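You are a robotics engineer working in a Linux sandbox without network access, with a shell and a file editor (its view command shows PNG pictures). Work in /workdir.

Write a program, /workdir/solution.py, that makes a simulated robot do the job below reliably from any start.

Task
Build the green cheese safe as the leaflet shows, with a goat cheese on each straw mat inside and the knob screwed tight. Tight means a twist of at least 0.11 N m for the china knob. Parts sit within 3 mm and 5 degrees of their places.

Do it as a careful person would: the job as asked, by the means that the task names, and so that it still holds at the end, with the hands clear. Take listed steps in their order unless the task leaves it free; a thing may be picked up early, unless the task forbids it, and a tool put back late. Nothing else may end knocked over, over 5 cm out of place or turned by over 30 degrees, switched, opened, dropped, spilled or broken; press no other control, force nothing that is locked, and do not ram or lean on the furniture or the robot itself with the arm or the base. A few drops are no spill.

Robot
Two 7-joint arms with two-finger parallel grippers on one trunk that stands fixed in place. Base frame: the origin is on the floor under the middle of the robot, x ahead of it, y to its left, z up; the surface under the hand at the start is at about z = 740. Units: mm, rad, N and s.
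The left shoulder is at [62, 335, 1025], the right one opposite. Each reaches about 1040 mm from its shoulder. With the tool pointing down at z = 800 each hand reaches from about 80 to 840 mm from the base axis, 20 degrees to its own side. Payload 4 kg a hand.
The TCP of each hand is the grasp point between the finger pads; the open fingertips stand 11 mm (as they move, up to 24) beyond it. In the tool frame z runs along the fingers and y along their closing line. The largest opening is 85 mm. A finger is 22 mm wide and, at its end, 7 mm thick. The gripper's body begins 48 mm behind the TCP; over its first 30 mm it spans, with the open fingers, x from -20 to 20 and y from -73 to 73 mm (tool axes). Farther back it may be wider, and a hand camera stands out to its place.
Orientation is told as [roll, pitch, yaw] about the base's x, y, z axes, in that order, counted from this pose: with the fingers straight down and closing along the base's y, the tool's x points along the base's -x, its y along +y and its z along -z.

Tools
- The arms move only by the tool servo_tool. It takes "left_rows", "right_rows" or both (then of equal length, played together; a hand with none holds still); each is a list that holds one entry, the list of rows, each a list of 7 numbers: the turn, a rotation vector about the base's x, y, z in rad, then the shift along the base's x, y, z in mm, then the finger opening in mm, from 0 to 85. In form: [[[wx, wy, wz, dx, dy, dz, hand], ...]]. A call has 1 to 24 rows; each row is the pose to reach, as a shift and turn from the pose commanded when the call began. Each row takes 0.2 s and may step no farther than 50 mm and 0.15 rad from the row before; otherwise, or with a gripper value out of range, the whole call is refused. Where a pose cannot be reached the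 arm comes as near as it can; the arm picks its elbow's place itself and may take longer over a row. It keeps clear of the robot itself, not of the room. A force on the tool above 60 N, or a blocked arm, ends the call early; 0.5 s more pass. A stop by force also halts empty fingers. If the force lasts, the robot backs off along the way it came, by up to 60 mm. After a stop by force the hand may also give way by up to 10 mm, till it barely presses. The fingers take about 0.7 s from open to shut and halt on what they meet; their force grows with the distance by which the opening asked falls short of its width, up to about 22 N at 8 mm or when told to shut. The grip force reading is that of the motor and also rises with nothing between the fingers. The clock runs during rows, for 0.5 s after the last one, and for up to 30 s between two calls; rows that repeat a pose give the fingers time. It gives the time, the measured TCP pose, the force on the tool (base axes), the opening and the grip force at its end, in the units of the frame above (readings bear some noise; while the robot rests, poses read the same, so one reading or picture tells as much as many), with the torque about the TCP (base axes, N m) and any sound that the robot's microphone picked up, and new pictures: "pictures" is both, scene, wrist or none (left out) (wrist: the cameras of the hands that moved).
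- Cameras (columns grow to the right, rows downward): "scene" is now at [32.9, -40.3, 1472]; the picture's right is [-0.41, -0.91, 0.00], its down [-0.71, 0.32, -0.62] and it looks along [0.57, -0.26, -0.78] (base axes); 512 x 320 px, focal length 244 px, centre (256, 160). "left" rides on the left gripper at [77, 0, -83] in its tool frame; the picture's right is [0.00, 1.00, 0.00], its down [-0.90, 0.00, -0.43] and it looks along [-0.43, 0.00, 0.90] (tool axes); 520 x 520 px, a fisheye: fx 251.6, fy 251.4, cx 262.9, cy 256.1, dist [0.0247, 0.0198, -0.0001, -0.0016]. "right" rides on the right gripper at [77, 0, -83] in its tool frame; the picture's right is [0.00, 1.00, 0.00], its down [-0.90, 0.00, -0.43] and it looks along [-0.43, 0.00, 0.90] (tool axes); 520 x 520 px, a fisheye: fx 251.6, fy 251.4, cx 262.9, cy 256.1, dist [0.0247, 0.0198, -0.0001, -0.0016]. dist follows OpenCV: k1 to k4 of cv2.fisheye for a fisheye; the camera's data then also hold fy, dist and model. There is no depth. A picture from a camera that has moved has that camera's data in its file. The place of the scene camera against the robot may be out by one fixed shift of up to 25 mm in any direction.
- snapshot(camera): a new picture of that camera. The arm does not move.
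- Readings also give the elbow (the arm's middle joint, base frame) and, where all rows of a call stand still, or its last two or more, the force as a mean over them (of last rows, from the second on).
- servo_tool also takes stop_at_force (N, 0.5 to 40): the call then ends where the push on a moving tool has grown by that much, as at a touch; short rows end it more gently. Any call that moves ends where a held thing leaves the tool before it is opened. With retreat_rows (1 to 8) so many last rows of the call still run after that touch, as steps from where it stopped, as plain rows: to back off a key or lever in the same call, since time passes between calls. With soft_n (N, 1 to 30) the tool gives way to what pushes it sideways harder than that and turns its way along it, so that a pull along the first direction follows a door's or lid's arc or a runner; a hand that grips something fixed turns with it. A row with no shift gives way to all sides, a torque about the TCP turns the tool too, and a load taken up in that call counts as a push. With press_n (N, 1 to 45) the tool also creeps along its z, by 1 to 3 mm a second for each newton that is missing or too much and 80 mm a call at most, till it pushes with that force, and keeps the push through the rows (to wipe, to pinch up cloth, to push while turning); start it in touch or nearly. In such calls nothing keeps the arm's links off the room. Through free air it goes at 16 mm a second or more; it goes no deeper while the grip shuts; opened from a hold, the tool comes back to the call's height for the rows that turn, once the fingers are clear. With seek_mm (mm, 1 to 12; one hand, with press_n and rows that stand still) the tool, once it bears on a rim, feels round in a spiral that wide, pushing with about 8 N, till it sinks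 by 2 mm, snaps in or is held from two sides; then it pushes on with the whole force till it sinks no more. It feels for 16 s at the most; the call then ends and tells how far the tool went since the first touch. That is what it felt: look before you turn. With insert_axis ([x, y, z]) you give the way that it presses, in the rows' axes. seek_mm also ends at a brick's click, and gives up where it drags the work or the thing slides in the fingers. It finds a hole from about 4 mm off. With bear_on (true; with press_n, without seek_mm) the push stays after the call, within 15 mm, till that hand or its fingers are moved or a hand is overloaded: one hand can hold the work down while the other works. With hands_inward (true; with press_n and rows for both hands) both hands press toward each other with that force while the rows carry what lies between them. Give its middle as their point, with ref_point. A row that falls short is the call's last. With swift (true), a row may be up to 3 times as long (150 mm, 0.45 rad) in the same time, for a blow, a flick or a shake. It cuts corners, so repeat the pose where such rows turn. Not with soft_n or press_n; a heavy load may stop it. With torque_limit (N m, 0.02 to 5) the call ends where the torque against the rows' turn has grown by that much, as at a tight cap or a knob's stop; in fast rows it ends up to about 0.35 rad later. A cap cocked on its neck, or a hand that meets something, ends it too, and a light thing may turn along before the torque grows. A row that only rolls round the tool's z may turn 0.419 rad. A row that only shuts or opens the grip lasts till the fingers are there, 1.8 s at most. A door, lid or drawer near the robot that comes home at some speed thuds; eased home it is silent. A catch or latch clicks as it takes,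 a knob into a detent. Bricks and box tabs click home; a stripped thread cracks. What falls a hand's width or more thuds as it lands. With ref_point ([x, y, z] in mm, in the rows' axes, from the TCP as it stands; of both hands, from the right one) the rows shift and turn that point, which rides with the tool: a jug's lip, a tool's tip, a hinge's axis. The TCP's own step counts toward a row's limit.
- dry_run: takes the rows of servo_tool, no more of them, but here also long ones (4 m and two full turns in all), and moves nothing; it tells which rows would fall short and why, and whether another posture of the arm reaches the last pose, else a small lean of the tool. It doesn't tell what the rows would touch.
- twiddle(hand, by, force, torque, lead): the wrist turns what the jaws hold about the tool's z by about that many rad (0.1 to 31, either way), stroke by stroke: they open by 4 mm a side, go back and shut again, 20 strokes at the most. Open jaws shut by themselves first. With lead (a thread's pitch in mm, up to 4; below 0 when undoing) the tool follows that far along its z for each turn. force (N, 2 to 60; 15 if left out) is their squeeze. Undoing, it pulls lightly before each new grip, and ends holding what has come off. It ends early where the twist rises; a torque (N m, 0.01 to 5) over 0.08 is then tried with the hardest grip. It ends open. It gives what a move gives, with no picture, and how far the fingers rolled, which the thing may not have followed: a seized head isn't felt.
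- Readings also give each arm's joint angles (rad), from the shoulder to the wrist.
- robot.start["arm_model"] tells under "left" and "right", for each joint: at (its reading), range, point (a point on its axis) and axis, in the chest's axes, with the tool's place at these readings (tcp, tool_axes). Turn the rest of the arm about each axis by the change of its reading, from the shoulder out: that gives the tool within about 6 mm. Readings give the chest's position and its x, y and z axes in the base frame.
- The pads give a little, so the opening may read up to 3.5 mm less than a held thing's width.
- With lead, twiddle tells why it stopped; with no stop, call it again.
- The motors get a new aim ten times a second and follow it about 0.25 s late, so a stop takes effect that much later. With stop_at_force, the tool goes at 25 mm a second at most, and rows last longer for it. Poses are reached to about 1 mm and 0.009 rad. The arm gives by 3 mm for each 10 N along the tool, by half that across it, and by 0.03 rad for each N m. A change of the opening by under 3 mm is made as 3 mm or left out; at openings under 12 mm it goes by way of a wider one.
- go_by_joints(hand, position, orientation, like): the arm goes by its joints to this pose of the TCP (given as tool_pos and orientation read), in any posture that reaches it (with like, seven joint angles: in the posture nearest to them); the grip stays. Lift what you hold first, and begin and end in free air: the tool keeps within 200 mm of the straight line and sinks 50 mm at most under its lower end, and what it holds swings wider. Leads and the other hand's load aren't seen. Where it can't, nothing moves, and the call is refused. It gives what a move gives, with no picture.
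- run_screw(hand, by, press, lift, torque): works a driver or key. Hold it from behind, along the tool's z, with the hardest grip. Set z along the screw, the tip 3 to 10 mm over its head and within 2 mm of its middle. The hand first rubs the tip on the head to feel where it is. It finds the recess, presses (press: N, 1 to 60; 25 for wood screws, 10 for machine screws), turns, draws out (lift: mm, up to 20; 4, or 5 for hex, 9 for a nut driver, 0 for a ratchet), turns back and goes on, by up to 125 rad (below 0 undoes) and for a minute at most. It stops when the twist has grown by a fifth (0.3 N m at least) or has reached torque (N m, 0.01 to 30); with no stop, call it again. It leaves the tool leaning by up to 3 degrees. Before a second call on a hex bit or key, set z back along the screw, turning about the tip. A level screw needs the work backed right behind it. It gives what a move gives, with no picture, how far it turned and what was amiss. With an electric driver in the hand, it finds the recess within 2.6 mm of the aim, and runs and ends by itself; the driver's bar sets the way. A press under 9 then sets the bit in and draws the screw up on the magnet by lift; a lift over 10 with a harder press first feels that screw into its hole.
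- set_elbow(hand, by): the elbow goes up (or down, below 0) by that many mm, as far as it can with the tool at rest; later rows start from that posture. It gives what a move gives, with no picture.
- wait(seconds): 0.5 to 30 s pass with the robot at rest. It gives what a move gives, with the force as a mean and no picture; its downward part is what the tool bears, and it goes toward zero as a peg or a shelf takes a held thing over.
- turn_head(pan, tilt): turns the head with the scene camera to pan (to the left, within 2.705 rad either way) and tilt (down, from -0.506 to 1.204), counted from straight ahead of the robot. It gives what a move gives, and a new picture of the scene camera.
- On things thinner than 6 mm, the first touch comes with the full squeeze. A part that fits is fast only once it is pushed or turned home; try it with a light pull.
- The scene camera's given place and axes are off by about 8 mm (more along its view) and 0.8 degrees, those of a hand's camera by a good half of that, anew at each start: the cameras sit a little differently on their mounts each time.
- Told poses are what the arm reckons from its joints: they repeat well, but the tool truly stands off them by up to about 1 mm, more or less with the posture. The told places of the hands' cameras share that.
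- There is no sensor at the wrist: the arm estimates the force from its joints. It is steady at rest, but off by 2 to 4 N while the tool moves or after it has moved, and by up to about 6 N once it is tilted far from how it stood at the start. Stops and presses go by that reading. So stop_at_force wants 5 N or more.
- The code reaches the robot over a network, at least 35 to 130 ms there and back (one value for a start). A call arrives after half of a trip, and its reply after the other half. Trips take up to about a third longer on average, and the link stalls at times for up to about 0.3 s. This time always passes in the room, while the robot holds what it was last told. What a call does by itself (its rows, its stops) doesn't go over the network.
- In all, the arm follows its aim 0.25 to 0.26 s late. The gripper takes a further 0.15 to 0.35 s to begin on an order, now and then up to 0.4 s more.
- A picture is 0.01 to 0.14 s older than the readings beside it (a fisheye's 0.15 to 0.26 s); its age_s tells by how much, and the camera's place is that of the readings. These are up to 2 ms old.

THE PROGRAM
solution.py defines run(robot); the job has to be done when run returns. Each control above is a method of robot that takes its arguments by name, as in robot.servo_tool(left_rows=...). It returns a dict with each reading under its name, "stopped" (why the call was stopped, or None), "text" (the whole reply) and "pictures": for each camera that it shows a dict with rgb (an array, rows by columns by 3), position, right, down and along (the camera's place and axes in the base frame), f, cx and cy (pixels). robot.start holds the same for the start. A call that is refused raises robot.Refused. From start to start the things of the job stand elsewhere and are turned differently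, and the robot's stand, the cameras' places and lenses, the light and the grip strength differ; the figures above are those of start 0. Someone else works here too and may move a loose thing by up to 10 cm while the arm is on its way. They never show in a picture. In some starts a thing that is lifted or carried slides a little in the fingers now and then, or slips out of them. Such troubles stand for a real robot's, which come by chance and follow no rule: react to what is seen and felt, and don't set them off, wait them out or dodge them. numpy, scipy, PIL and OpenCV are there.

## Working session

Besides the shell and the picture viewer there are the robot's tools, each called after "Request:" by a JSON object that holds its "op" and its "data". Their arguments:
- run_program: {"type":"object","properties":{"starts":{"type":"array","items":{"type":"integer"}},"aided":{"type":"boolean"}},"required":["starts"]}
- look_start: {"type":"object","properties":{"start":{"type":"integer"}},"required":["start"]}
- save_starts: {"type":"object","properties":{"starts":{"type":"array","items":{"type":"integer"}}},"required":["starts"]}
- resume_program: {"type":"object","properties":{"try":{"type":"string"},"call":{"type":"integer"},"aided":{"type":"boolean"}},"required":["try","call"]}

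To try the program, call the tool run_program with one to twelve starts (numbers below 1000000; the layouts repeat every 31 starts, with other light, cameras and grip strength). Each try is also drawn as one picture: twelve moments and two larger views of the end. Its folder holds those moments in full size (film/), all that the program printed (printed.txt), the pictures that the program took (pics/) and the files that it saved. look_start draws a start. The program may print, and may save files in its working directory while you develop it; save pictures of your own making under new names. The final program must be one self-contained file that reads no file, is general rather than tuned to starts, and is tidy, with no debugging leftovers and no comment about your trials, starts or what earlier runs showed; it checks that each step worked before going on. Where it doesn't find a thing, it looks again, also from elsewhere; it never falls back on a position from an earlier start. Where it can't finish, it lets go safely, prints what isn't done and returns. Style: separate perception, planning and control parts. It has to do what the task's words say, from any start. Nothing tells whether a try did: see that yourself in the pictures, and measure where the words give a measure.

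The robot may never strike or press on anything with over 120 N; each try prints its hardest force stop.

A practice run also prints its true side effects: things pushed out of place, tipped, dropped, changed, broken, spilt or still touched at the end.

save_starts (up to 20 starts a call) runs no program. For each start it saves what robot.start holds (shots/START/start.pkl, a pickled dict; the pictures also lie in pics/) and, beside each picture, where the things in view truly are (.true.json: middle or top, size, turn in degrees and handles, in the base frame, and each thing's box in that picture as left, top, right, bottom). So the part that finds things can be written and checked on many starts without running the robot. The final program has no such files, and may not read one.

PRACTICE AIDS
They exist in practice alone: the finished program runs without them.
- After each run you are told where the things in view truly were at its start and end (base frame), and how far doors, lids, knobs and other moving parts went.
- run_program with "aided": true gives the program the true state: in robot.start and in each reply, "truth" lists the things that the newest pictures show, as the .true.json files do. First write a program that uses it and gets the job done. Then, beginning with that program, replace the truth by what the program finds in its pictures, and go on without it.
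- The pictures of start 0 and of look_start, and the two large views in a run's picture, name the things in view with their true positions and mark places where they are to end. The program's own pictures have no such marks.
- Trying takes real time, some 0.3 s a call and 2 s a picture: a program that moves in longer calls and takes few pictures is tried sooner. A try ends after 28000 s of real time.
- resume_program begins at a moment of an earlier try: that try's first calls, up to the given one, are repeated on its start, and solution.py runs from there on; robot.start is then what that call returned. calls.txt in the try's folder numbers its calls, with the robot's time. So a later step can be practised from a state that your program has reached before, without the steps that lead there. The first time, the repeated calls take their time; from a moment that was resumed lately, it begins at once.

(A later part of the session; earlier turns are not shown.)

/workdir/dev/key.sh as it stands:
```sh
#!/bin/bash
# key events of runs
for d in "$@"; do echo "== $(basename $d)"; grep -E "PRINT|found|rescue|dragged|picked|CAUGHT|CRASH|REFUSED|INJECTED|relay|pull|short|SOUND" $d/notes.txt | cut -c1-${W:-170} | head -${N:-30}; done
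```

Request:
{"op": "run_program", "data": {"starts": [201,202,203,204,205,206,207,208,209,210,211,212]}}

```text
start 201: the program ran to its end; ended at 619 s after 205 calls; force stops 0; side effects: none; picture: runs/037_start201/film.png
truly, at the start (base frame, mm): cheese safe floor middle [625.0, -143.0, 754.0], turned 83.0 degrees; grooved post middle [750.0, -293.0, 810.0], turned -93.0 degrees; gauze panel middle [599.0, -287.0, 794.0], turned 2.0 degrees; grooved post middle [746.0, -351.0, 810.0], turned -93.0 degrees; gauze panel middle [601.0, -329.0, 794.0], turned 2.0 degrees; grooved post middle [743.0, -409.0, 810.0], turned -3.0 degrees; gauze panel middle [602.0, -371.0, 794.0], turned 2.0 degrees; grooved post middle [740.0, -466.0, 810.0], turned -3.0 degrees; gauze panel middle [603.0, -413.0, 794.0], turned 2.0 degrees; goat cheese middle [723.0, 205.0, 756.0], turned -82.0 degrees; goat cheese middle [760.0, 55.0, 756.0], turned -100.0 degrees; cheese safe roof middle [612.0, 63.0, 768.0], turned -89.0 degrees; china knob middle [796.0, 212.0, 757.0], turned 87.0 degrees; panel holder middle [601.0, -350.0, 752.0], turned -88.0 degrees; post holder middle [745.0, -380.0, 750.0], turned -93.0 degrees
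truly, at the end (base frame, mm): cheese safe floor middle [625.0, -143.0, 754.0], turned 83.0 degrees; grooved post middle [566.0, -67.0, 818.0], turned -98.0 degrees; gauze panel middle [693.0, -152.0, 817.0], turned -98.0 degrees; grooved post middle [701.0, -84.0, 818.0], turned 172.0 degrees; gauze panel middle [635.0, -76.0, 817.0], turned -8.0 degrees; grooved post middle [684.0, -219.0, 818.0], turned 82.0 degrees; gauze panel middle [616.0, -210.0, 817.0], turned -8.0 degrees; grooved post middle [549.0, -202.0, 818.0], turned -8.0 degrees; gauze panel middle [558.0, -134.0, 817.0], turned 82.0 degrees; goat cheese middle [645.0, -166.0, 784.0], turned -89.0 degrees; goat cheese middle [607.0, -117.0, 784.0], turned -113.0 degrees; cheese safe roof middle [625.0, -143.0, 896.0], turned -97.0 degrees; china knob middle [625.0, -143.0, 931.0], turned -55.0 degrees; panel holder middle [601.0, -349.0, 752.0], turned -88.0 degrees; post holder middle [745.0, -380.0, 750.0], turned -93.0 degrees
The cheese safe is built and its knob is tight.
time 618.6 calls 205 cpu 28

start 202: the program ran to its end; ended at 571 s after 182 calls; force stops 0; side effects: none; picture: runs/037_start202/film.png
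truly, at the start (base frame, mm): cheese safe floor middle [573.0, 14.0, 754.0], turned -95.0 degrees; grooved post middle [671.0, -176.0, 810.0], turned -89.0 degrees; gauze panel middle [549.0, -168.0, 794.0], turned -7.0 degrees; grooved post middle [672.0, -234.0, 810.0], turned -89.0 degrees; gauze panel middle [544.0, -210.0, 794.0], turned -7.0 degrees; grooved post middle [673.0, -292.0, 810.0], turned 1.0 degrees; gauze panel middle [538.0, -252.0, 794.0], turned -7.0 degrees; grooved post middle [675.0, -350.0, 810.0], turned 1.0 degrees; gauze panel middle [533.0, -293.0, 794.0], turned -7.0 degrees; goat cheese middle [742.0, 355.0, 756.0], turned -68.0 degrees; goat cheese middle [638.0, 360.0, 756.0], turned 114.0 degrees; cheese safe roof middle [531.0, 219.0, 768.0], turned -91.0 degrees; china knob middle [680.0, 202.0, 757.0], turned -44.0 degrees; panel holder middle [541.0, -231.0, 752.0], turned -97.0 degrees; post holder middle [673.0, -263.0, 750.0], turned -89.0 degrees
truly, at the end (base frame, mm): cheese safe floor middle [573.0, 14.0, 754.0], turned -95.0 degrees; grooved post middle [511.0, 88.0, 818.0], turned -95.0 degrees; gauze panel middle [641.0, 9.0, 817.0], turned -95.0 degrees; grooved post middle [500.0, -48.0, 818.0], turned -5.0 degrees; gauze panel middle [567.0, -53.0, 817.0], turned -5.0 degrees; grooved post middle [635.0, -59.0, 818.0], turned 85.0 degrees; gauze panel middle [505.0, 21.0, 817.0], turned -95.0 degrees; goat cheese middle [592.0, -9.0, 784.0], turned -73.0 degrees; goat cheese middle [554.0, 39.0, 784.0], turned 96.0 degrees; cheese safe roof middle [573.0, 15.0, 897.0], turned -95.0 degrees; china knob middle [573.0, 15.0, 931.0], turned -49.0 degrees; hive roof middle [498.0, -635.0, 768.0], turned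 -90.0 degrees; panel holder middle [541.0, -231.0, 752.0], turned -97.0 degrees; post holder middle [672.0, -263.0, 750.0], turned -89.0 degrees; crown board middle [660.0, -635.0, 750.0], turned -90.0 degrees
The cheese safe is built and its knob is tight.
time 571.4 calls 182 cpu 27

start 203: the program ran to its end; ended at 647 s after 215 calls; force stops 0; side effects: none; picture: runs/037_start203/film.png
truly, at the start (base frame, mm): cheese safe floor middle [649.0, -48.0, 754.0], turned -89.0 degrees; grooved post middle [750.0, -195.0, 810.0], turned -91.0 degrees; gauze panel middle [589.0, -237.0, 794.0], turned 0.0 degrees; grooved post middle [749.0, -253.0, 810.0], turned -91.0 degrees; gauze panel middle [589.0, -279.0, 794.0], turned 0.0 degrees; grooved post middle [749.0, -311.0, 810.0], turned -1.0 degrees; gauze panel middle [589.0, -321.0, 794.0], turned 0.0 degrees; grooved post middle [748.0, -369.0, 810.0], turned -1.0 degrees; gauze panel middle [589.0, -363.0, 794.0], turned 0.0 degrees; goat cheese middle [765.0, 98.0, 756.0], turned 22.0 degrees; goat cheese middle [791.0, 237.0, 756.0], turned -25.0 degrees; cheese safe roof middle [609.0, 207.0, 768.0], turned -85.0 degrees; china knob middle [559.0, 336.0, 757.0], turned 176.0 degrees; panel holder middle [589.0, -300.0, 752.0], turned -90.0 degrees; post holder middle [749.0, -282.0, 750.0], turned -91.0 degrees
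truly, at the end (base frame, mm): cheese safe floor middle [585.0, -55.0, 754.0], turned -92.0 degrees; grooved post middle [520.0, 16.0, 818.0], turned -92.0 degrees; gauze panel middle [654.0, -57.0, 817.0], turned -93.0 degrees; grooved post middle [656.0, 11.0, 818.0], turned 178.0 degrees; gauze panel middle [588.0, 13.0, 817.0], turned -2.0 degrees; grooved post middle [651.0, -126.0, 818.0], turned 87.0 degrees; gauze panel middle [582.0, -123.0, 817.0], turned -2.0 degrees; grooved post middle [515.0, -121.0, 818.0], turned -2.0 degrees; gauze panel middle [517.0, -52.0, 817.0], turned -92.0 degrees; goat cheese middle [605.0, -78.0, 784.0], turned 20.0 degrees; cheese safe roof middle [585.0, -54.0, 897.0], turned -92.0 degrees; china knob middle [585.0, -54.0, 931.0], turned 174.0 degrees; panel holder middle [589.0, -300.0, 752.0], turned -90.0 degrees; hive roof middle [598.0, -685.0, 768.0], turned -90.0 degrees
The cheese safe is built and its knob is tight.
time 647.2 calls 215 cpu 28

start 204: the program ran to its end; ended at 614 s after 198 calls; force stops 0; side effects: none; picture: runs/037_start204/film.png
truly, at the start (base frame, mm): cheese safe floor middle [511.0, -67.0, 754.0], turned -9.0 degrees; grooved post middle [583.0, -254.0, 810.0], turned -89.0 degrees; gauze panel middle [452.0, -230.0, 794.0], turned 2.0 degrees; grooved post middle [584.0, -312.0, 810.0], turned -89.0 degrees; gauze panel middle [454.0, -272.0, 794.0], turned 2.0 degrees; grooved post middle [585.0, -370.0, 810.0], turned 1.0 degrees; gauze panel middle [456.0, -314.0, 794.0], turned 2.0 degrees; grooved post middle [586.0, -428.0, 810.0], turned 1.0 degrees; gauze panel middle [458.0, -356.0, 794.0], turned 2.0 degrees; goat cheese middle [543.0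, 308.0, 756.0], turned -8.0 degrees; goat cheese middle [622.0, 326.0, 756.0], turned -22.0 degrees; cheese safe roof middle [508.0, 152.0, 768.0], turned -169.0 degrees; china knob middle [441.0, 321.0, 757.0], turned -15.0 degrees; panel holder middle [455.0, -293.0, 752.0], turned -88.0 degrees; post holder middle [585.0, -341.0, 750.0], turned -89.0 degrees; cheese safe leaflet middle [776.0, -101.0, 873.0], turned -90.0 degrees
truly, at the end (base frame, mm): cheese safe floor middle [511.0, -67.0, 754.0], turned -9.0 degrees; grooved post middle [455.0, 11.0, 818.0], turned -100.0 degrees; gauze panel middle [579.0, -78.0, 817.0], turned -99.0 degrees; grooved post middle [589.0, -11.0, 818.0], turned 170.0 degrees; grooved post middle [433.0, -123.0, 818.0], turned -9.0 degrees; gauze panel middle [499.0, -134.0, 817.0], turned -9.0 degrees; grooved post middle [567.0, -145.0, 818.0], turned 81.0 degrees; gauze panel middle [444.0, -55.0, 817.0], turned -100.0 degrees; goat cheese middle [485.0, -84.0, 784.0], turned -18.0 degrees; goat cheese middle [537.0, -48.0, 784.0], turned -30.0 degrees; cheese safe roof middle [511.0, -67.0, 896.0], turned 171.0 degrees; china knob middle [511.0, -67.0, 931.0], turned -8.0 degrees; panel holder middle [455.0, -293.0, 752.0], turned -88.0 degrees; post holder middle [584.0, -341.0, 750.0], turned -89.0 degrees; hive roof middle [448.0, -685.0, 768.0], turned -90.0 degrees; crown board middle [610.0, -685.0, 750.0], turned -90.0 degrees
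The cheese safe is built and its knob is tight.
time 614.2 calls 198 cpu 28

start 205: the program ran to its end; ended at 598 s after 186 calls; force stops 0; side effects: none; picture: runs/037_start205/film.png
truly, at the start (base frame, mm): cheese safe floor middle [524.0, -102.0, 754.0], turned 3.0 degrees; grooved post middle [625.0, -256.0, 810.0], turned -93.0 degrees; gauze panel middle [492.0, -268.0, 794.0], turned -1.0 degrees; grooved post middle [622.0, -314.0, 810.0], turned -93.0 degrees; gauze panel middle [491.0, -310.0, 794.0], turned -1.0 degrees; grooved post middle [619.0, -372.0, 810.0], turned -3.0 degrees; gauze panel middle [490.0, -352.0, 794.0], turned -1.0 degrees; grooved post middle [615.0, -429.0, 810.0], turned -3.0 degrees; gauze panel middle [490.0, -394.0, 794.0], turned -1.0 degrees; goat cheese middle [693.0, 229.0, 756.0], turned 80.0 degrees; goat cheese middle [562.0, 253.0, 756.0], turned 22.0 degrees; cheese safe roof middle [486.0, 99.0, 768.0], turned -91.0 degrees; china knob middle [396.0, 249.0, 757.0], turned 111.0 degrees; panel holder middle [491.0, -331.0, 752.0], turned -91.0 degrees; post holder middle [620.0, -343.0, 750.0], turned -93.0 degrees; cheese safe leaflet middle [772.0, -76.0, 873.0], turned -89.0 degrees
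truly, at the end (base frame, mm): cheese safe floor middle [524.0, -102.0, 754.0], turned 2.0 degrees; grooved post middle [454.0, -36.0, 818.0], turned -88.0 degrees; gauze panel middle [592.0, -100.0, 817.0], turned -88.0 degrees; grooved post middle [590.0, -32.0, 818.0], turned -178.0 degrees; grooved post middle [459.0, -172.0, 818.0], turned 2.0 degrees; gauze panel middle [526.0, -170.0, 817.0], turned 2.0 degrees; grooved post middle [595.0, -167.0, 818.0], turned 92.0 degrees; gauze panel middle [456.0, -104.0, 817.0], turned -88.0 degrees; goat cheese middle [502.0, -126.0, 784.0], turned 23.0 degrees; cheese safe roof middle [523.0, -103.0, 897.0], turned -88.0 degrees; china knob middle [523.0, -103.0, 931.0], turned 114.0 degrees; panel holder middle [491.0, -331.0, 752.0], turned -91.0 degrees; post holder middle [620.0, -343.0, 750.0], turned -93.0 degrees; hive roof middle [448.0, -735.0, 768.0], turned -90.0 degrees
The cheese safe is built and its knob is tight.
time 597.9 calls 186 cpu 27

start 206: the program ran to its end; ended at 687 s after 221 calls; force stops 0; side effects: none; picture: runs/037_start206/film.png
truly, at the start (base frame, mm): cheese safe floor middle [710.0, -74.0, 754.0], turned -94.0 degrees; grooved post middle [739.0, -223.0, 810.0], turned -93.0 degrees; gauze panel middle [613.0, -246.0, 794.0], turned -7.0 degrees; grooved post middle [736.0, -281.0, 810.0], turned -93.0 degrees; gauze panel middle [608.0, -288.0, 794.0], turned -7.0 degrees; grooved post middle [733.0, -339.0, 810.0], turned -3.0 degrees; gauze panel middle [603.0, -329.0, 794.0], turned -7.0 degrees; grooved post middle [729.0, -397.0, 810.0], turned -3.0 degrees; gauze panel middle [598.0, -371.0, 794.0], turned -7.0 degrees; goat cheese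 middle [784.0, 95.0, 756.0], turned -94.0 degrees; goat cheese middle [859.0, 293.0, 756.0], turned -56.0 degrees; cheese safe roof middle [605.0, 153.0, 768.0], turned -79.0 degrees; china knob middle [616.0, 318.0, 757.0], turned 57.0 degrees; panel holder middle [606.0, -309.0, 752.0], turned -97.0 degrees; post holder middle [734.0, -310.0, 750.0], turned -93.0 degrees
truly, at the end (base frame, mm): cheese safe floor middle [589.0, -68.0, 754.0], turned -97.0 degrees; grooved post middle [530.0, 7.0, 818.0], turned -96.0 degrees; gauze panel middle [656.0, -77.0, 817.0], turned -97.0 degrees; grooved post middle [665.0, -9.0, 818.0], turned 173.0 degrees; grooved post middle [648.0, -144.0, 818.0], turned 83.0 degrees; gauze panel middle [581.0, -136.0, 817.0], turned -7.0 degrees; grooved post middle [513.0, -127.0, 818.0], turned -7.0 degrees; gauze panel middle [521.0, -61.0, 817.0], turned -97.0 degrees; goat cheese middle [608.0, -94.0, 784.0], turned -102.0 degrees; goat cheese middle [571.0, -47.0, 784.0], turned -65.0 degrees; cheese safe roof middle [589.0, -69.0, 897.0], turned -97.0 degrees; china knob middle [589.0, -69.0, 931.0], turned 50.0 degrees; panel holder middle [606.0, -309.0, 752.0], turned -97.0 degrees; hive roof middle [598.0, -685.0, 768.0], turned -90.0 degrees; post holder middle [734.0, -310.0, 750.0], turned -93.0 degrees
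Hitch: the roof is not where it was
The cheese safe is built and its knob is tight.
time 686.8 calls 221 cpu 30

start 207: the program ran to its end; ended at 585 s after 190 calls; force stops 0; side effects: none; picture: runs/037_start207/film.png
truly, at the start (base frame, mm): cheese safe floor middle [534.0, -1.0, 754.0], turned 93.0 degrees; grooved post middle [621.0, -155.0, 810.0], turned -83.0 degrees; gauze panel middle [467.0, -168.0, 794.0], turned -13.0 degrees; grooved post middle [628.0, -213.0, 810.0], turned -83.0 degrees; gauze panel middle [457.0, -209.0, 794.0], turned -13.0 degrees; grooved post middle [634.0, -271.0, 810.0], turned 7.0 degrees; gauze panel middle [448.0, -250.0, 794.0], turned -13.0 degrees; grooved post middle [641.0, -328.0, 810.0], turned 7.0 degrees; gauze panel middle [438.0, -291.0, 794.0], turned -13.0 degrees; goat cheese middle [392.0, 46.0, 756.0], turned 29.0 degrees; goat cheese middle [624.0, 293.0, 756.0], turned -119.0 degrees; cheese safe roof middle [444.0, 254.0, 768.0], turned 87.0 degrees; china knob middle [588.0, 369.0, 757.0], turned 6.0 degrees; panel holder middle [453.0, -229.0, 752.0], turned -103.0 degrees; post holder middle [631.0, -242.0, 750.0], turned -83.0 degrees; cheese safe leaflet middle [789.0, -23.0, 873.0], turned -90.0 degrees
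truly, at the end (base frame, mm): cheese safe floor middle [534.0, 0.0, 754.0], turned 89.0 degrees; grooved post middle [467.0, 69.0, 818.0], turned -91.0 degrees; gauze panel middle [601.0, -1.0, 817.0], turned -92.0 degrees; grooved post middle [464.0, -67.0, 818.0], turned -2.0 degrees; gauze panel middle [531.0, -68.0, 817.0], turned -2.0 degrees; grooved post middle [600.0, -69.0, 818.0], turned 89.0 degrees; gauze panel middle [466.0, 2.0, 817.0], turned -92.0 degrees; goat cheese middle [512.0, 23.0, 784.0], turned 29.0 degrees; goat cheese middle [554.0, -21.0, 784.0], turned -120.0 degrees; cheese safe roof middle [534.0, 1.0, 897.0], turned 89.0 degrees; china knob middle [534.0, 1.0, 931.0], turned 5.0 degrees; hive roof middle [448.0, -635.0, 768.0], turned -90.0 degrees; panel holder middle [453.0, -229.0, 752.0], turned -103.0 degrees; crown board middle [610.0, -635.0, 750.0], turned -90.0 degrees; post holder middle [631.0, -242.0, 750.0], turned -84.0 degrees
The cheese safe is built and its knob is tight.
time 584.5 calls 190 cpu 27

start 208: the program ran to its end; ended at 613 s after 200 calls; force stops 0; side effects: none; picture: runs/037_start208/film.png
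truly, at the start (base frame, mm): cheese safe floor middle [607.0, -59.0, 754.0], turned -85.0 degrees; grooved post middle [712.0, -235.0, 810.0], turned -89.0 degrees; gauze panel middle [564.0, -232.0, 794.0], turned 11.0 degrees; grooved post middle [712.0, -293.0, 810.0], turned -89.0 degrees; gauze panel middle [572.0, -274.0, 794.0], turned 11.0 degrees; grooved post middle [713.0, -351.0, 810.0], turned 1.0 degrees; gauze panel middle [580.0, -315.0, 794.0], turned 11.0 degrees; grooved post middle [714.0, -409.0, 810.0], turned 1.0 degrees; gauze panel middle [588.0, -356.0, 794.0], turned 11.0 degrees; goat cheese middle [735.0, 105.0, 756.0], turned -124.0 degrees; goat cheese middle [525.0, 295.0, 756.0], turned 52.0 degrees; cheese safe roof middle [572.0, 147.0, 768.0], turned -91.0 degrees; china knob middle [799.0, 254.0, 757.0], turned -56.0 degrees; panel holder middle [576.0, -294.0, 752.0], turned -79.0 degrees; post holder middle [713.0, -322.0, 750.0], turned -89.0 degrees
truly, at the end (base frame, mm): cheese safe floor middle [607.0, -59.0, 754.0], turned -85.0 degrees; grooved post middle [534.0, 3.0, 818.0], turned -85.0 degrees; gauze panel middle [675.0, -53.0, 817.0], turned -85.0 degrees; grooved post middle [669.0, 15.0, 818.0], turned -175.0 degrees; gauze panel middle [602.0, 9.0, 817.0], turned 4.0 degrees; grooved post middle [545.0, -132.0, 818.0], turned 4.0 degrees; gauze panel middle [613.0, -127.0, 817.0], turned 5.0 degrees; grooved post middle [681.0, -121.0, 818.0], turned 95.0 degrees; gauze panel middle [540.0, -64.0, 817.0], turned 95.0 degrees; goat cheese middle [584.0, -38.0, 784.0], turned -134.0 degrees; goat cheese middle [631.0, -77.0, 784.0], turned 43.0 degrees; cheese safe roof middle [607.0, -59.0, 897.0],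 turned -85.0 degrees; china knob middle [607.0, -59.0, 931.0], turned 161.0 degrees; panel holder middle [576.0, -294.0, 752.0], turned -79.0 degrees; hive roof middle [548.0, -685.0, 768.0], turned -90.0 degrees; post holder middle [713.0, -322.0, 750.0], turned -89.0 degrees
The cheese safe is built and its knob is tight.
time 613.2 calls 200 cpu 28

start 209: the program ran to its end; ended at 614 s after 191 calls; force stops 0; side effects: none; picture: runs/037_start209/film.png
truly, at the start (base frame, mm): cheese safe floor middle [529.0, -118.0, 754.0], turned 176.0 degrees; grooved post middle [685.0, -267.0, 810.0], turned -95.0 degrees; gauze panel middle [535.0, -288.0, 794.0], turned -13.0 degrees; grooved post middle [680.0, -325.0, 810.0], turned -95.0 degrees; gauze panel middle [525.0, -328.0, 794.0], turned -13.0 degrees; grooved post middle [675.0, -383.0, 810.0], turned -5.0 degrees; gauze panel middle [515.0, -369.0, 794.0], turned -13.0 degrees; grooved post middle [670.0, -441.0, 810.0], turned -5.0 degrees; gauze panel middle [506.0, -410.0, 794.0], turned -13.0 degrees; goat cheese middle [793.0, 267.0, 756.0], turned 147.0 degrees; goat cheese middle [463.0, 258.0, 756.0], turned -172.0 degrees; cheese safe roof middle [585.0, 105.0, 768.0], turned -171.0 degrees; china knob middle [639.0, 266.0, 757.0], turned 118.0 degrees; panel holder middle [520.0, -349.0, 752.0], turned -103.0 degrees; post holder middle [678.0, -354.0, 750.0], turned -95.0 degrees; cheese safe leaflet middle [837.0, -110.0, 873.0], turned -90.0 degrees
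truly, at the end (base frame, mm): cheese safe floor middle [529.0, -117.0, 754.0], turned 175.0 degrees; grooved post middle [468.0, -42.0, 818.0], turned -96.0 degrees; gauze panel middle [597.0, -122.0, 817.0], turned -96.0 degrees; grooved post middle [603.0, -55.0, 818.0], turned 174.0 degrees; grooved post middle [454.0, -178.0, 818.0], turned -6.0 degrees; gauze panel middle [522.0, -184.0, 817.0], turned -5.0 degrees; grooved post middle [590.0, -191.0, 818.0], turned 85.0 degrees; gauze panel middle [461.0, -109.0, 817.0], turned -96.0 degrees; goat cheese middle [505.0, -135.0, 784.0], turned 142.0 degrees; cheese safe roof middle [529.0, -116.0, 897.0], turned 175.0 degrees; china knob middle [529.0, -116.0, 931.0], turned 113.0 degrees; panel holder middle [520.0, -349.0, 752.0], turned -103.0 degrees; post holder middle [678.0, -354.0, 750.0], turned -95.0 degrees; hive roof middle [498.0, -735.0, 768.0], turned -90.0 degrees
Hitch: the roof is not where it was
The cheese safe is built and its knob is tight.
time 613.9 calls 191 cpu 28

start 210: the program ran to its end; ended at 622 s after 204 calls; force stops 0; side effects: none; picture: runs/037_start210/film.png
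truly, at the start (base frame, mm): cheese safe floor middle [542.0, -50.0, 754.0], turned 7.0 degrees; grooved post middle [693.0, -183.0, 810.0], turned -91.0 degrees; gauze panel middle [547.0, -226.0, 794.0], turned -33.0 degrees; grooved post middle [693.0, -241.0, 810.0], turned -91.0 degrees; gauze panel middle [524.0, -261.0, 794.0], turned -33.0 degrees; grooved post middle [692.0, -299.0, 810.0], turned -1.0 degrees; gauze panel middle [501.0, -296.0, 794.0], turned -33.0 degrees; grooved post middle [691.0, -357.0, 810.0], turned -1.0 degrees; gauze panel middle [478.0, -331.0, 794.0], turned -33.0 degrees; goat cheese middle [787.0, 300.0, 756.0], turned 118.0 degrees; goat cheese middle [674.0, 293.0, 756.0], turned -150.0 degrees; cheese safe roof middle [528.0, 155.0, 768.0], turned -88.0 degrees; china knob middle [680.0, 172.0, 757.0], turned 45.0 degrees; panel holder middle [512.0, -278.0, 752.0], turned -123.0 degrees; post holder middle [692.0, -270.0, 750.0], turned -91.0 degrees
truly, at the end (base frame, mm): cheese safe floor middle [542.0, -50.0, 754.0], turned 6.0 degrees; grooved post middle [467.0, 10.0, 818.0], turned -84.0 degrees; gauze panel middle [610.0, -44.0, 817.0], turned -84.0 degrees; grooved post middle [602.0, 24.0, 818.0], turned -174.0 degrees; gauze panel middle [536.0, 17.0, 817.0], turned 6.0 degrees; grooved post middle [482.0, -125.0, 818.0], turned 6.0 degrees; gauze panel middle [549.0, -118.0, 817.0], turned 6.0 degrees; grooved post middle [617.0, -111.0, 818.0], turned 96.0 degrees; gauze panel middle [474.0, -57.0, 817.0], turned -84.0 degrees; goat cheese middle [523.0, -75.0, 784.0], turned -159.0 degrees; cheese safe roof middle [542.0, -50.0, 896.0], turned -84.0 degrees; china knob middle [542.0, -50.0, 931.0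], turned 37.0 degrees; panel holder middle [512.0, -278.0, 752.0], turned -123.0 degrees; hive roof middle [498.0, -685.0, 768.0], turned -90.0 degrees; post holder middle [692.0, -270.0, 750.0], turned -91.0 degrees
The cheese safe is built and its knob is tight.
time 621.6 calls 204 cpu 28

start 211: the program ran to its end; ended at 658 s after 225 calls; force stops 0; side effects: none; picture: runs/037_start211/film.png
truly, at the start (base frame, mm): cheese safe floor middle [581.0, 37.0, 754.0], turned -84.0 degrees; grooved post middle [635.0, -144.0, 810.0], turned -86.0 degrees; gauze panel middle [507.0, -113.0, 794.0], turned -2.0 degrees; grooved post middle [640.0, -202.0, 810.0], turned -86.0 degrees; gauze panel middle [506.0, -155.0, 794.0], turned -2.0 degrees; grooved post middle [644.0, -260.0, 810.0], turned 4.0 degrees; gauze panel middle [505.0, -197.0, 794.0], turned -2.0 degrees; grooved post middle [649.0, -318.0, 810.0], turned 4.0 degrees; gauze panel middle [504.0, -239.0, 794.0], turned -2.0 degrees; goat cheese middle [432.0, 16.0, 756.0], turned 66.0 degrees; goat cheese middle [697.0, 272.0, 756.0], turned -176.0 degrees; cheese safe roof middle [535.0, 355.0, 768.0], turned 92.0 degrees; china knob middle [487.0, 176.0, 757.0], turned -21.0 degrees; panel holder middle [505.0, -176.0, 752.0], turned -92.0 degrees; post holder middle [642.0, -231.0, 750.0], turned -86.0 degrees; hive roof middle [498.0, -585.0, 768.0], turned -90.0 degrees
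truly, at the end (base frame, mm): cheese safe floor middle [533.0, 28.0, 754.0], turned -88.0 degrees; grooved post middle [462.0, 93.0, 818.0], turned -88.0 degrees; gauze panel middle [601.0, 30.0, 817.0], turned -88.0 degrees; grooved post middle [598.0, 98.0, 818.0], turned -178.0 degrees; gauze panel middle [530.0, 96.0, 817.0], turned 2.0 degrees; grooved post middle [603.0, -38.0, 818.0], turned 91.0 degrees; gauze panel middle [534.0, -40.0, 817.0], turned 2.0 degrees; grooved post middle [467.0, -43.0, 818.0], turned 2.0 degrees; gauze panel middle [465.0, 26.0, 817.0], turned -88.0 degrees; goat cheese middle [510.0, 50.0, 784.0], turned 67.0 degrees; goat cheese middle [556.0, 8.0, 784.0], turned 171.0 degrees; cheese safe roof middle [532.0, 28.0, 897.0], turned 92.0 degrees; china knob middle [532.0, 28.0, 931.0], turned -18.0 degrees; hive roof middle [498.0, -585.0, 768.0], turned -90.0 degrees; panel holder middle [505.0, -176.0, 752.0], turned -92.0 degrees; crown board middle [660.0, -585.0, 750.0], turned -90.0 degrees
Hitch: the roof is not where it was
Hitch: the knob is not where it was
The cheese safe is built and its knob is tight.
time 658.2 calls 225 cpu 31

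start 212: the program ran to its end; ended at 670 s after 219 calls; force stops 0; side effects: none; picture: runs/037_start212/film.png
truly, at the start (base frame, mm): cheese safe floor middle [634.0, -117.0, 754.0], turned -96.0 degrees; grooved post middle [745.0, -268.0, 810.0], turned -92.0 degrees; gauze panel middle [541.0, -268.0, 794.0], turned 19.0 degrees; grooved post middle [743.0, -326.0, 810.0], turned -92.0 degrees; gauze panel middle [555.0, -308.0, 794.0], turned 19.0 degrees; grooved post middle [741.0, -384.0, 810.0], turned -2.0 degrees; gauze panel middle [568.0, -348.0, 794.0], turned 19.0 degrees; grooved post middle [740.0, -442.0, 810.0], turned -2.0 degrees; gauze panel middle [582.0, -388.0, 794.0], turned 19.0 degrees; goat cheese middle [731.0, 31.0, 756.0], turned -83.0 degrees; goat cheese middle [727.0, 129.0, 756.0], turned -95.0 degrees; cheese safe roof middle [573.0, 90.0, 768.0], turned 0.0 degrees; china knob middle [757.0, 211.0, 757.0], turned -151.0 degrees; panel holder middle [562.0, -328.0, 752.0], turned -71.0 degrees; post holder middle [742.0, -355.0, 750.0], turned -92.0 degrees
truly, at the end (base frame, mm): cheese safe floor middle [634.0, -117.0, 754.0], turned -96.0 degrees; grooved post middle [574.0, -42.0, 818.0], turned -97.0 degrees; gauze panel middle [567.0, -109.0, 817.0], turned 84.0 degrees; grooved post middle [709.0, -56.0, 818.0], turned 174.0 degrees; gauze panel middle [627.0, -184.0, 817.0], turned -6.0 degrees; grooved post middle [695.0, -191.0, 818.0], turned 83.0 degrees; gauze panel middle [642.0, -49.0, 817.0], turned -6.0 degrees; grooved post middle [559.0, -177.0, 818.0], turned -6.0 degrees; gauze panel middle [702.0, -125.0, 817.0], turned 84.0 degrees; goat cheese middle [615.0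, -93.0, 784.0], turned -134.0 degrees; goat cheese middle [654.0, -141.0, 784.0], turned -101.0 degrees; cheese safe roof middle [634.0, -117.0, 896.0], turned -6.0 degrees; china knob middle [634.0, -117.0, 931.0], turned -141.0 degrees; panel holder middle [562.0, -328.0, 752.0], turned -71.0 degrees; hive roof middle [548.0, -735.0, 768.0], turned -90.0 degrees; post holder middle [742.0, -355.0, 750.0], turned -92.0 degrees
Hitch: the cheese is not where it was
The cheese safe is built and its knob is tight.
time 669.5 calls 219 cpu 32
```

```bash
cd /workdir; N=10 W=150 bash dev/key.sh runs/037*
```

```text
== 037_start201
80 175s CAUGHT post 1
163 343s relay [627.7 12.0 740.0]
205 619s PRINT The cheese safe is built and its knob is tight.
== 037_start202
182 571s PRINT The cheese safe is built and its knob is tight.
== 037_start203
57 125s CAUGHT post 1
62 134s CAUGHT post 2
67 157s pull [-65.0 -2.01 0.000] 54.5
215 647s PRINT The cheese safe is built and its knob is tight.
== 037_start204
198 614s PRINT The cheese safe is built and its knob is tight.
== 037_start205
186 598s PRINT The cheese safe is built and its knob is tight.
== 037_start206
52 124s CAUGHT post 1
57 132s CAUGHT post 2
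62 156s pull [-119.7 8.33 0.000] 97.2
175 387s PRINT Hitch: the roof is not where it was
221 687s PRINT The cheese safe is built and its knob is tight.
== 037_start207
190 584s PRINT The cheese safe is built and its knob is tight.
== 037_start208
158 338s relay [612.5 95.6 740.0]
200 613s PRINT The cheese safe is built and its knob is tight.
== 037_start209
145 316s PRINT Hitch: the roof is not where it was
191 614s PRINT The cheese safe is built and its knob is tight.
== 037_start210
204 622s PRINT The cheese safe is built and its knob is tight.
== 037_start211
46 106s pull [-49.7 -5.03 0.000] 40.1
160 336s PRINT Hitch: the roof is not where it was
180 375s relay [686.3 109.4 740.0]
190 398s PRINT Hitch: the knob is not where it was
225 658s PRINT The cheese safe is built and its knob is tight.
== 037_start212
10 50s PRINT Hitch: the cheese is not where it was
165 374s CAUGHT roof 1
177 394s relay [622.7 37.0 740.0]
219 670s PRINT The cheese safe is built and its knob is tight.
```

```bash
cd /workdir; for s in 206 209 211 212; do echo == $s; grep -B3 -A14 "not where it was" runs/037_start$s/notes.txt | grep -E "sight|PRINT|update (roof|knob|cheese)|search|move" | cut -c1-190; done; grep -l "not where it was" runs/0[12]*/printed.txt runs/030*/printed.txt | wc -l
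```

```text
== 206
174 384s move roof left 0.51 0.000 [589.2 -68.2 868.0]
175 387s sight roof 0.20 133 [-6.76 5.84 -0.037 0.000 -0.000 0.015]
175 387s PRINT Hitch: the roof is not where it was
178 394s update roof [0.20 736 [-9.32 5.15 0.016]]
178 394s update knob [0.67 114 [-0.30 0.28]]
178 394s search roof [[0.89 712 660.0 171.0 740.0] [0.12 253 618.0 -193.0 740.0] [0.10 375 605.0 -664.0 740.0]]
180 398s move roof left 0.61 0.000 [588.8 -68.3 868.0]
181 401s sight roof 0.97 139 [-0.21 0.15 -0.25 -0.001 -0.000 0.001]
== 209
144 312s move roof left 0.28 0.000 [527.7 -117.7 868.0]
145 316s sight roof 0.038 125 [4.32 -4.17 -0.009 -0.000 -0.000 -0.051]
145 316s PRINT Hitch: the roof is not where it was
148 324s update roof [0.049 773 [2.46 -4.28 -0.074]]
148 324s update knob [0.68 114 [0.050 0.020]]
148 324s search roof [[0.90 782 630.0 139.0 740.0] [0.23 249 618.0 -370.0 740.0] [0.060 597 837.0 332.0 740.0] [0.11 208 566.0 -230.0 740.0] [0.080 615 784.0 339.0 740.0]]
150 328s move roof left 0.38 0.000 [527.7 -116.9 868.0]
151 330s sight roof 0.96 126 [-0.001 0.19 -0.83 0.000 -0.001 -0.000]
== 211
159 332s move roof left 0.21 0.000 [531.9 26.1 868.0]
160 336s sight roof 0.037 135 [-3.70 9.76 -0.073 0.000 0.000 -0.11]
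160 336s PRINT Hitch: the roof is not where it was
163 342s update roof [0.033 545 [-2.57 5.11 0.069]]
163 342s update knob [0.77 87 [-0.11 -0.033]]
163 342s search roof [[0.87 568 607.0 334.0 740.0] [0.11 405 494.0 -559.0 740.0] [0.10 385 498.0 -583.0 740.0] [0.10 354 496.0 -616.0 740.0] [0.11 409 567.0 144.0 740.0]]
165 346s move roof left 0.31 0.000 [531.6 27.7 868.0]
166 350s sight roof 0.96 135 [0.32 0.68 -0.54 -0.000 -0.000 0.000]
190 398s sight knob 0.000 0 [0.000 0.000 0.000]
190 398s PRINT Hitch: the knob is not where it was
194 411s update knob [0.83 72 [-2.14 1.97]]
196 415s move knob left 5.53 0.000 [532.1 28.2 913.1]
198 424s sight knob 0.84 26 [2.06 -0.43 -0.063]
== 212
9 45s move cheese right 7.31 12.0 [653.8 -141.0 768.0]
10 50s sight cheese 0.055 30 [2.92 -4.01 0.029]
10 50s PRINT Hitch: the cheese is not where it was
13 59s update roof [0.91 853 [-0.14 -0.031 0.000]]
13 59s update cheese [0.88 190 [-0.17 0.13]]
13 59s update cheese [0.13 175 [-1.48 -8.81]]
13 59s update knob [0.83 136 [-0.19 0.14]]
13 59s search cheese [[0.31 68 727.0 -627.0 740.0] [0.30 90 675.0 -634.0 740.0] [0.70 164 742.0 2.00 740.0] [0.50 44 995.0 156.0 740.0]]
14
```

```bash
cd /workdir; ls dev | head -80; wc -l src/*.py; cat dev/build.py; cat dev/ed.py
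```

```text
both.sh
build.py
cal.pkl
calls.py
collect_tail.py
devtail.py
devtail0.py
dims.py
e1.py
e10.py
e11.py
e12.py
e13.py
e2.py
e3.py
e4.py
e5.py
e6.py
e7.py
e8.py
e9.py
ed.py
fv.py
hs.py
key.sh
laytab.py
lp.py
mont.py
plansim.py
proto.py
pv.py
reach.py
resume.py
rp.py
show.py
sol_030.py
src_011
src_018
src_030
src_036
srch.py
st.py
state15.pk
state21.pk
state27.pk
state33.pk
state39.pk
state45.pk
state51.pk
state57.pk
state63.pk
state69.pk
state9.pk
t1.py
t10.py
t11.py
t12.py
t13.py
t14.py
t15.py
t16.py
t17.py
t18.py
t19.py
t2.py
t20.py
t21.py
t22.py
t23.py
t24.py
t25.py
t26.py
t27.py
t28.py
t29.py
t3.py
t30.py
t31.py
t32.py
t33.py
   124 src/a_head.py
   202 src/b_kit.py
   293 src/c_view.py
   106 src/c_wide.py
   403 src/d_find.py
   279 src/e_plan.py
   208 src/e_rescue.py
   534 src/f_ctrl.py
   147 src/g_job.py
  2296 total
import glob,sys,re
s=''.join(open(f).read().rstrip('\n')+'\n\n\n' for f in sorted(glob.glob('/workdir/src/*.py'))).rstrip('\n')+'\n'
if 'dev' in sys.argv: s+=open('/workdir/dev/devtail.py').read()
else: s=''.join(l for l in s.splitlines(True) if not l.rstrip().endswith('#DEV'))
compile(s,'solution.py','exec'); open('/workdir/solution.py','w').write(s); print(len(s.splitlines()),'lines')
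def sub(f,a,b):
    f='/workdir/src/'+f; s=open(f).read(); assert s.count(a)==1,(f,s.count(a),a); open(f,'w').write(s.replace(a,b))
def cut(f,a,b,new):
    f='/workdir/src/'+f; s=open(f).read(); i=s.index(a); j=s.index(b,i+1) if b else len(s); open(f,'w').write(s[:i]+new+s[j:])
```

```bash
cd /workdir; awk 'length>120 {print FILENAME": "FNR": "$0}' src/*.py
```

```text
src/c_wide.py: 80:             a, b = (eyes @ runs[:, face].T > np.sum(runs[:, MIDDLE] * runs[:, face], axis=1) for face in (FACE_A, FACE_B))
src/c_wide.py: 105:                 turns[better], places[better], scores[better] = new_turns[better], new_places[better], new_scores[better]
src/d_find.py: 270:         note("search", thing.name, [(round(f.quality, 2), f.count, *f.pose[:3, 3].round().tolist()) for f in fits])  #DEV
src/d_find.py: 297:         fits = [Fit(views, shape, pose, ANYHOW, known, (4, 3, 2, 2), frame(carry(pose, shape.middle))) for pose in poses]
src/d_find.py: 298:         note("hunt", thing.name, [(round(f.merit), round(f.quality, 2), *carry(f.pose, thing.shape.middle).round().tolist()) for f in sorted(fits, key=lambda f: -f.merit)[:4]])  #DEV
src/e_rescue.py: 139:                 found.append(Rescue(cost + more, hand, there, clasp, stand, inverse(stand.pose) @ place if stand else place))
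src/f_ctrl.py: 80:         note("dry", hand.name, len(poses), reply["text"][:300] if reply.get(f"{hand.name} hand would fall short") else "ok")  #DEV
src/f_ctrl.py: 413:             note("insert", thing.name, (inverse(goal) @ thing.pose)[:3, 3], turn_between(goal, thing.pose), rig.reply[hand.name + "_contact_force"])  #DEV
src/f_ctrl.py: 474:                 note("rescue", rescue.hand.name, rescue.cost, "slope", np.degrees(np.pi - tilt_of(rescue.pose @ rescue.clasp.tool)), "lean", np.degrees(np.pi - tilt_of(rescue.clasp.grip)), "skew", np.degrees(np.linalg.norm(turn_between(rescue.clasp.grip, rescue.clasp.tool))), rescue.clasp.grip[:3, 3], rescue.clasp.opening)  #DEV
src/f_ctrl.py: 522:             note("twiddle", reply["stopped"], reply.get("fingers rolled"), reply.get("strokes"), hand.pose[:3, 3], tilt_of(hand.pose), hand.opening)  #DEV
src/g_job.py: 127:         note("move", move.thing.name, move.hand.name, move.cost, np.degrees(np.pi - tilt_of(move.grip)), move.place[:3, 3])  #DEV
```

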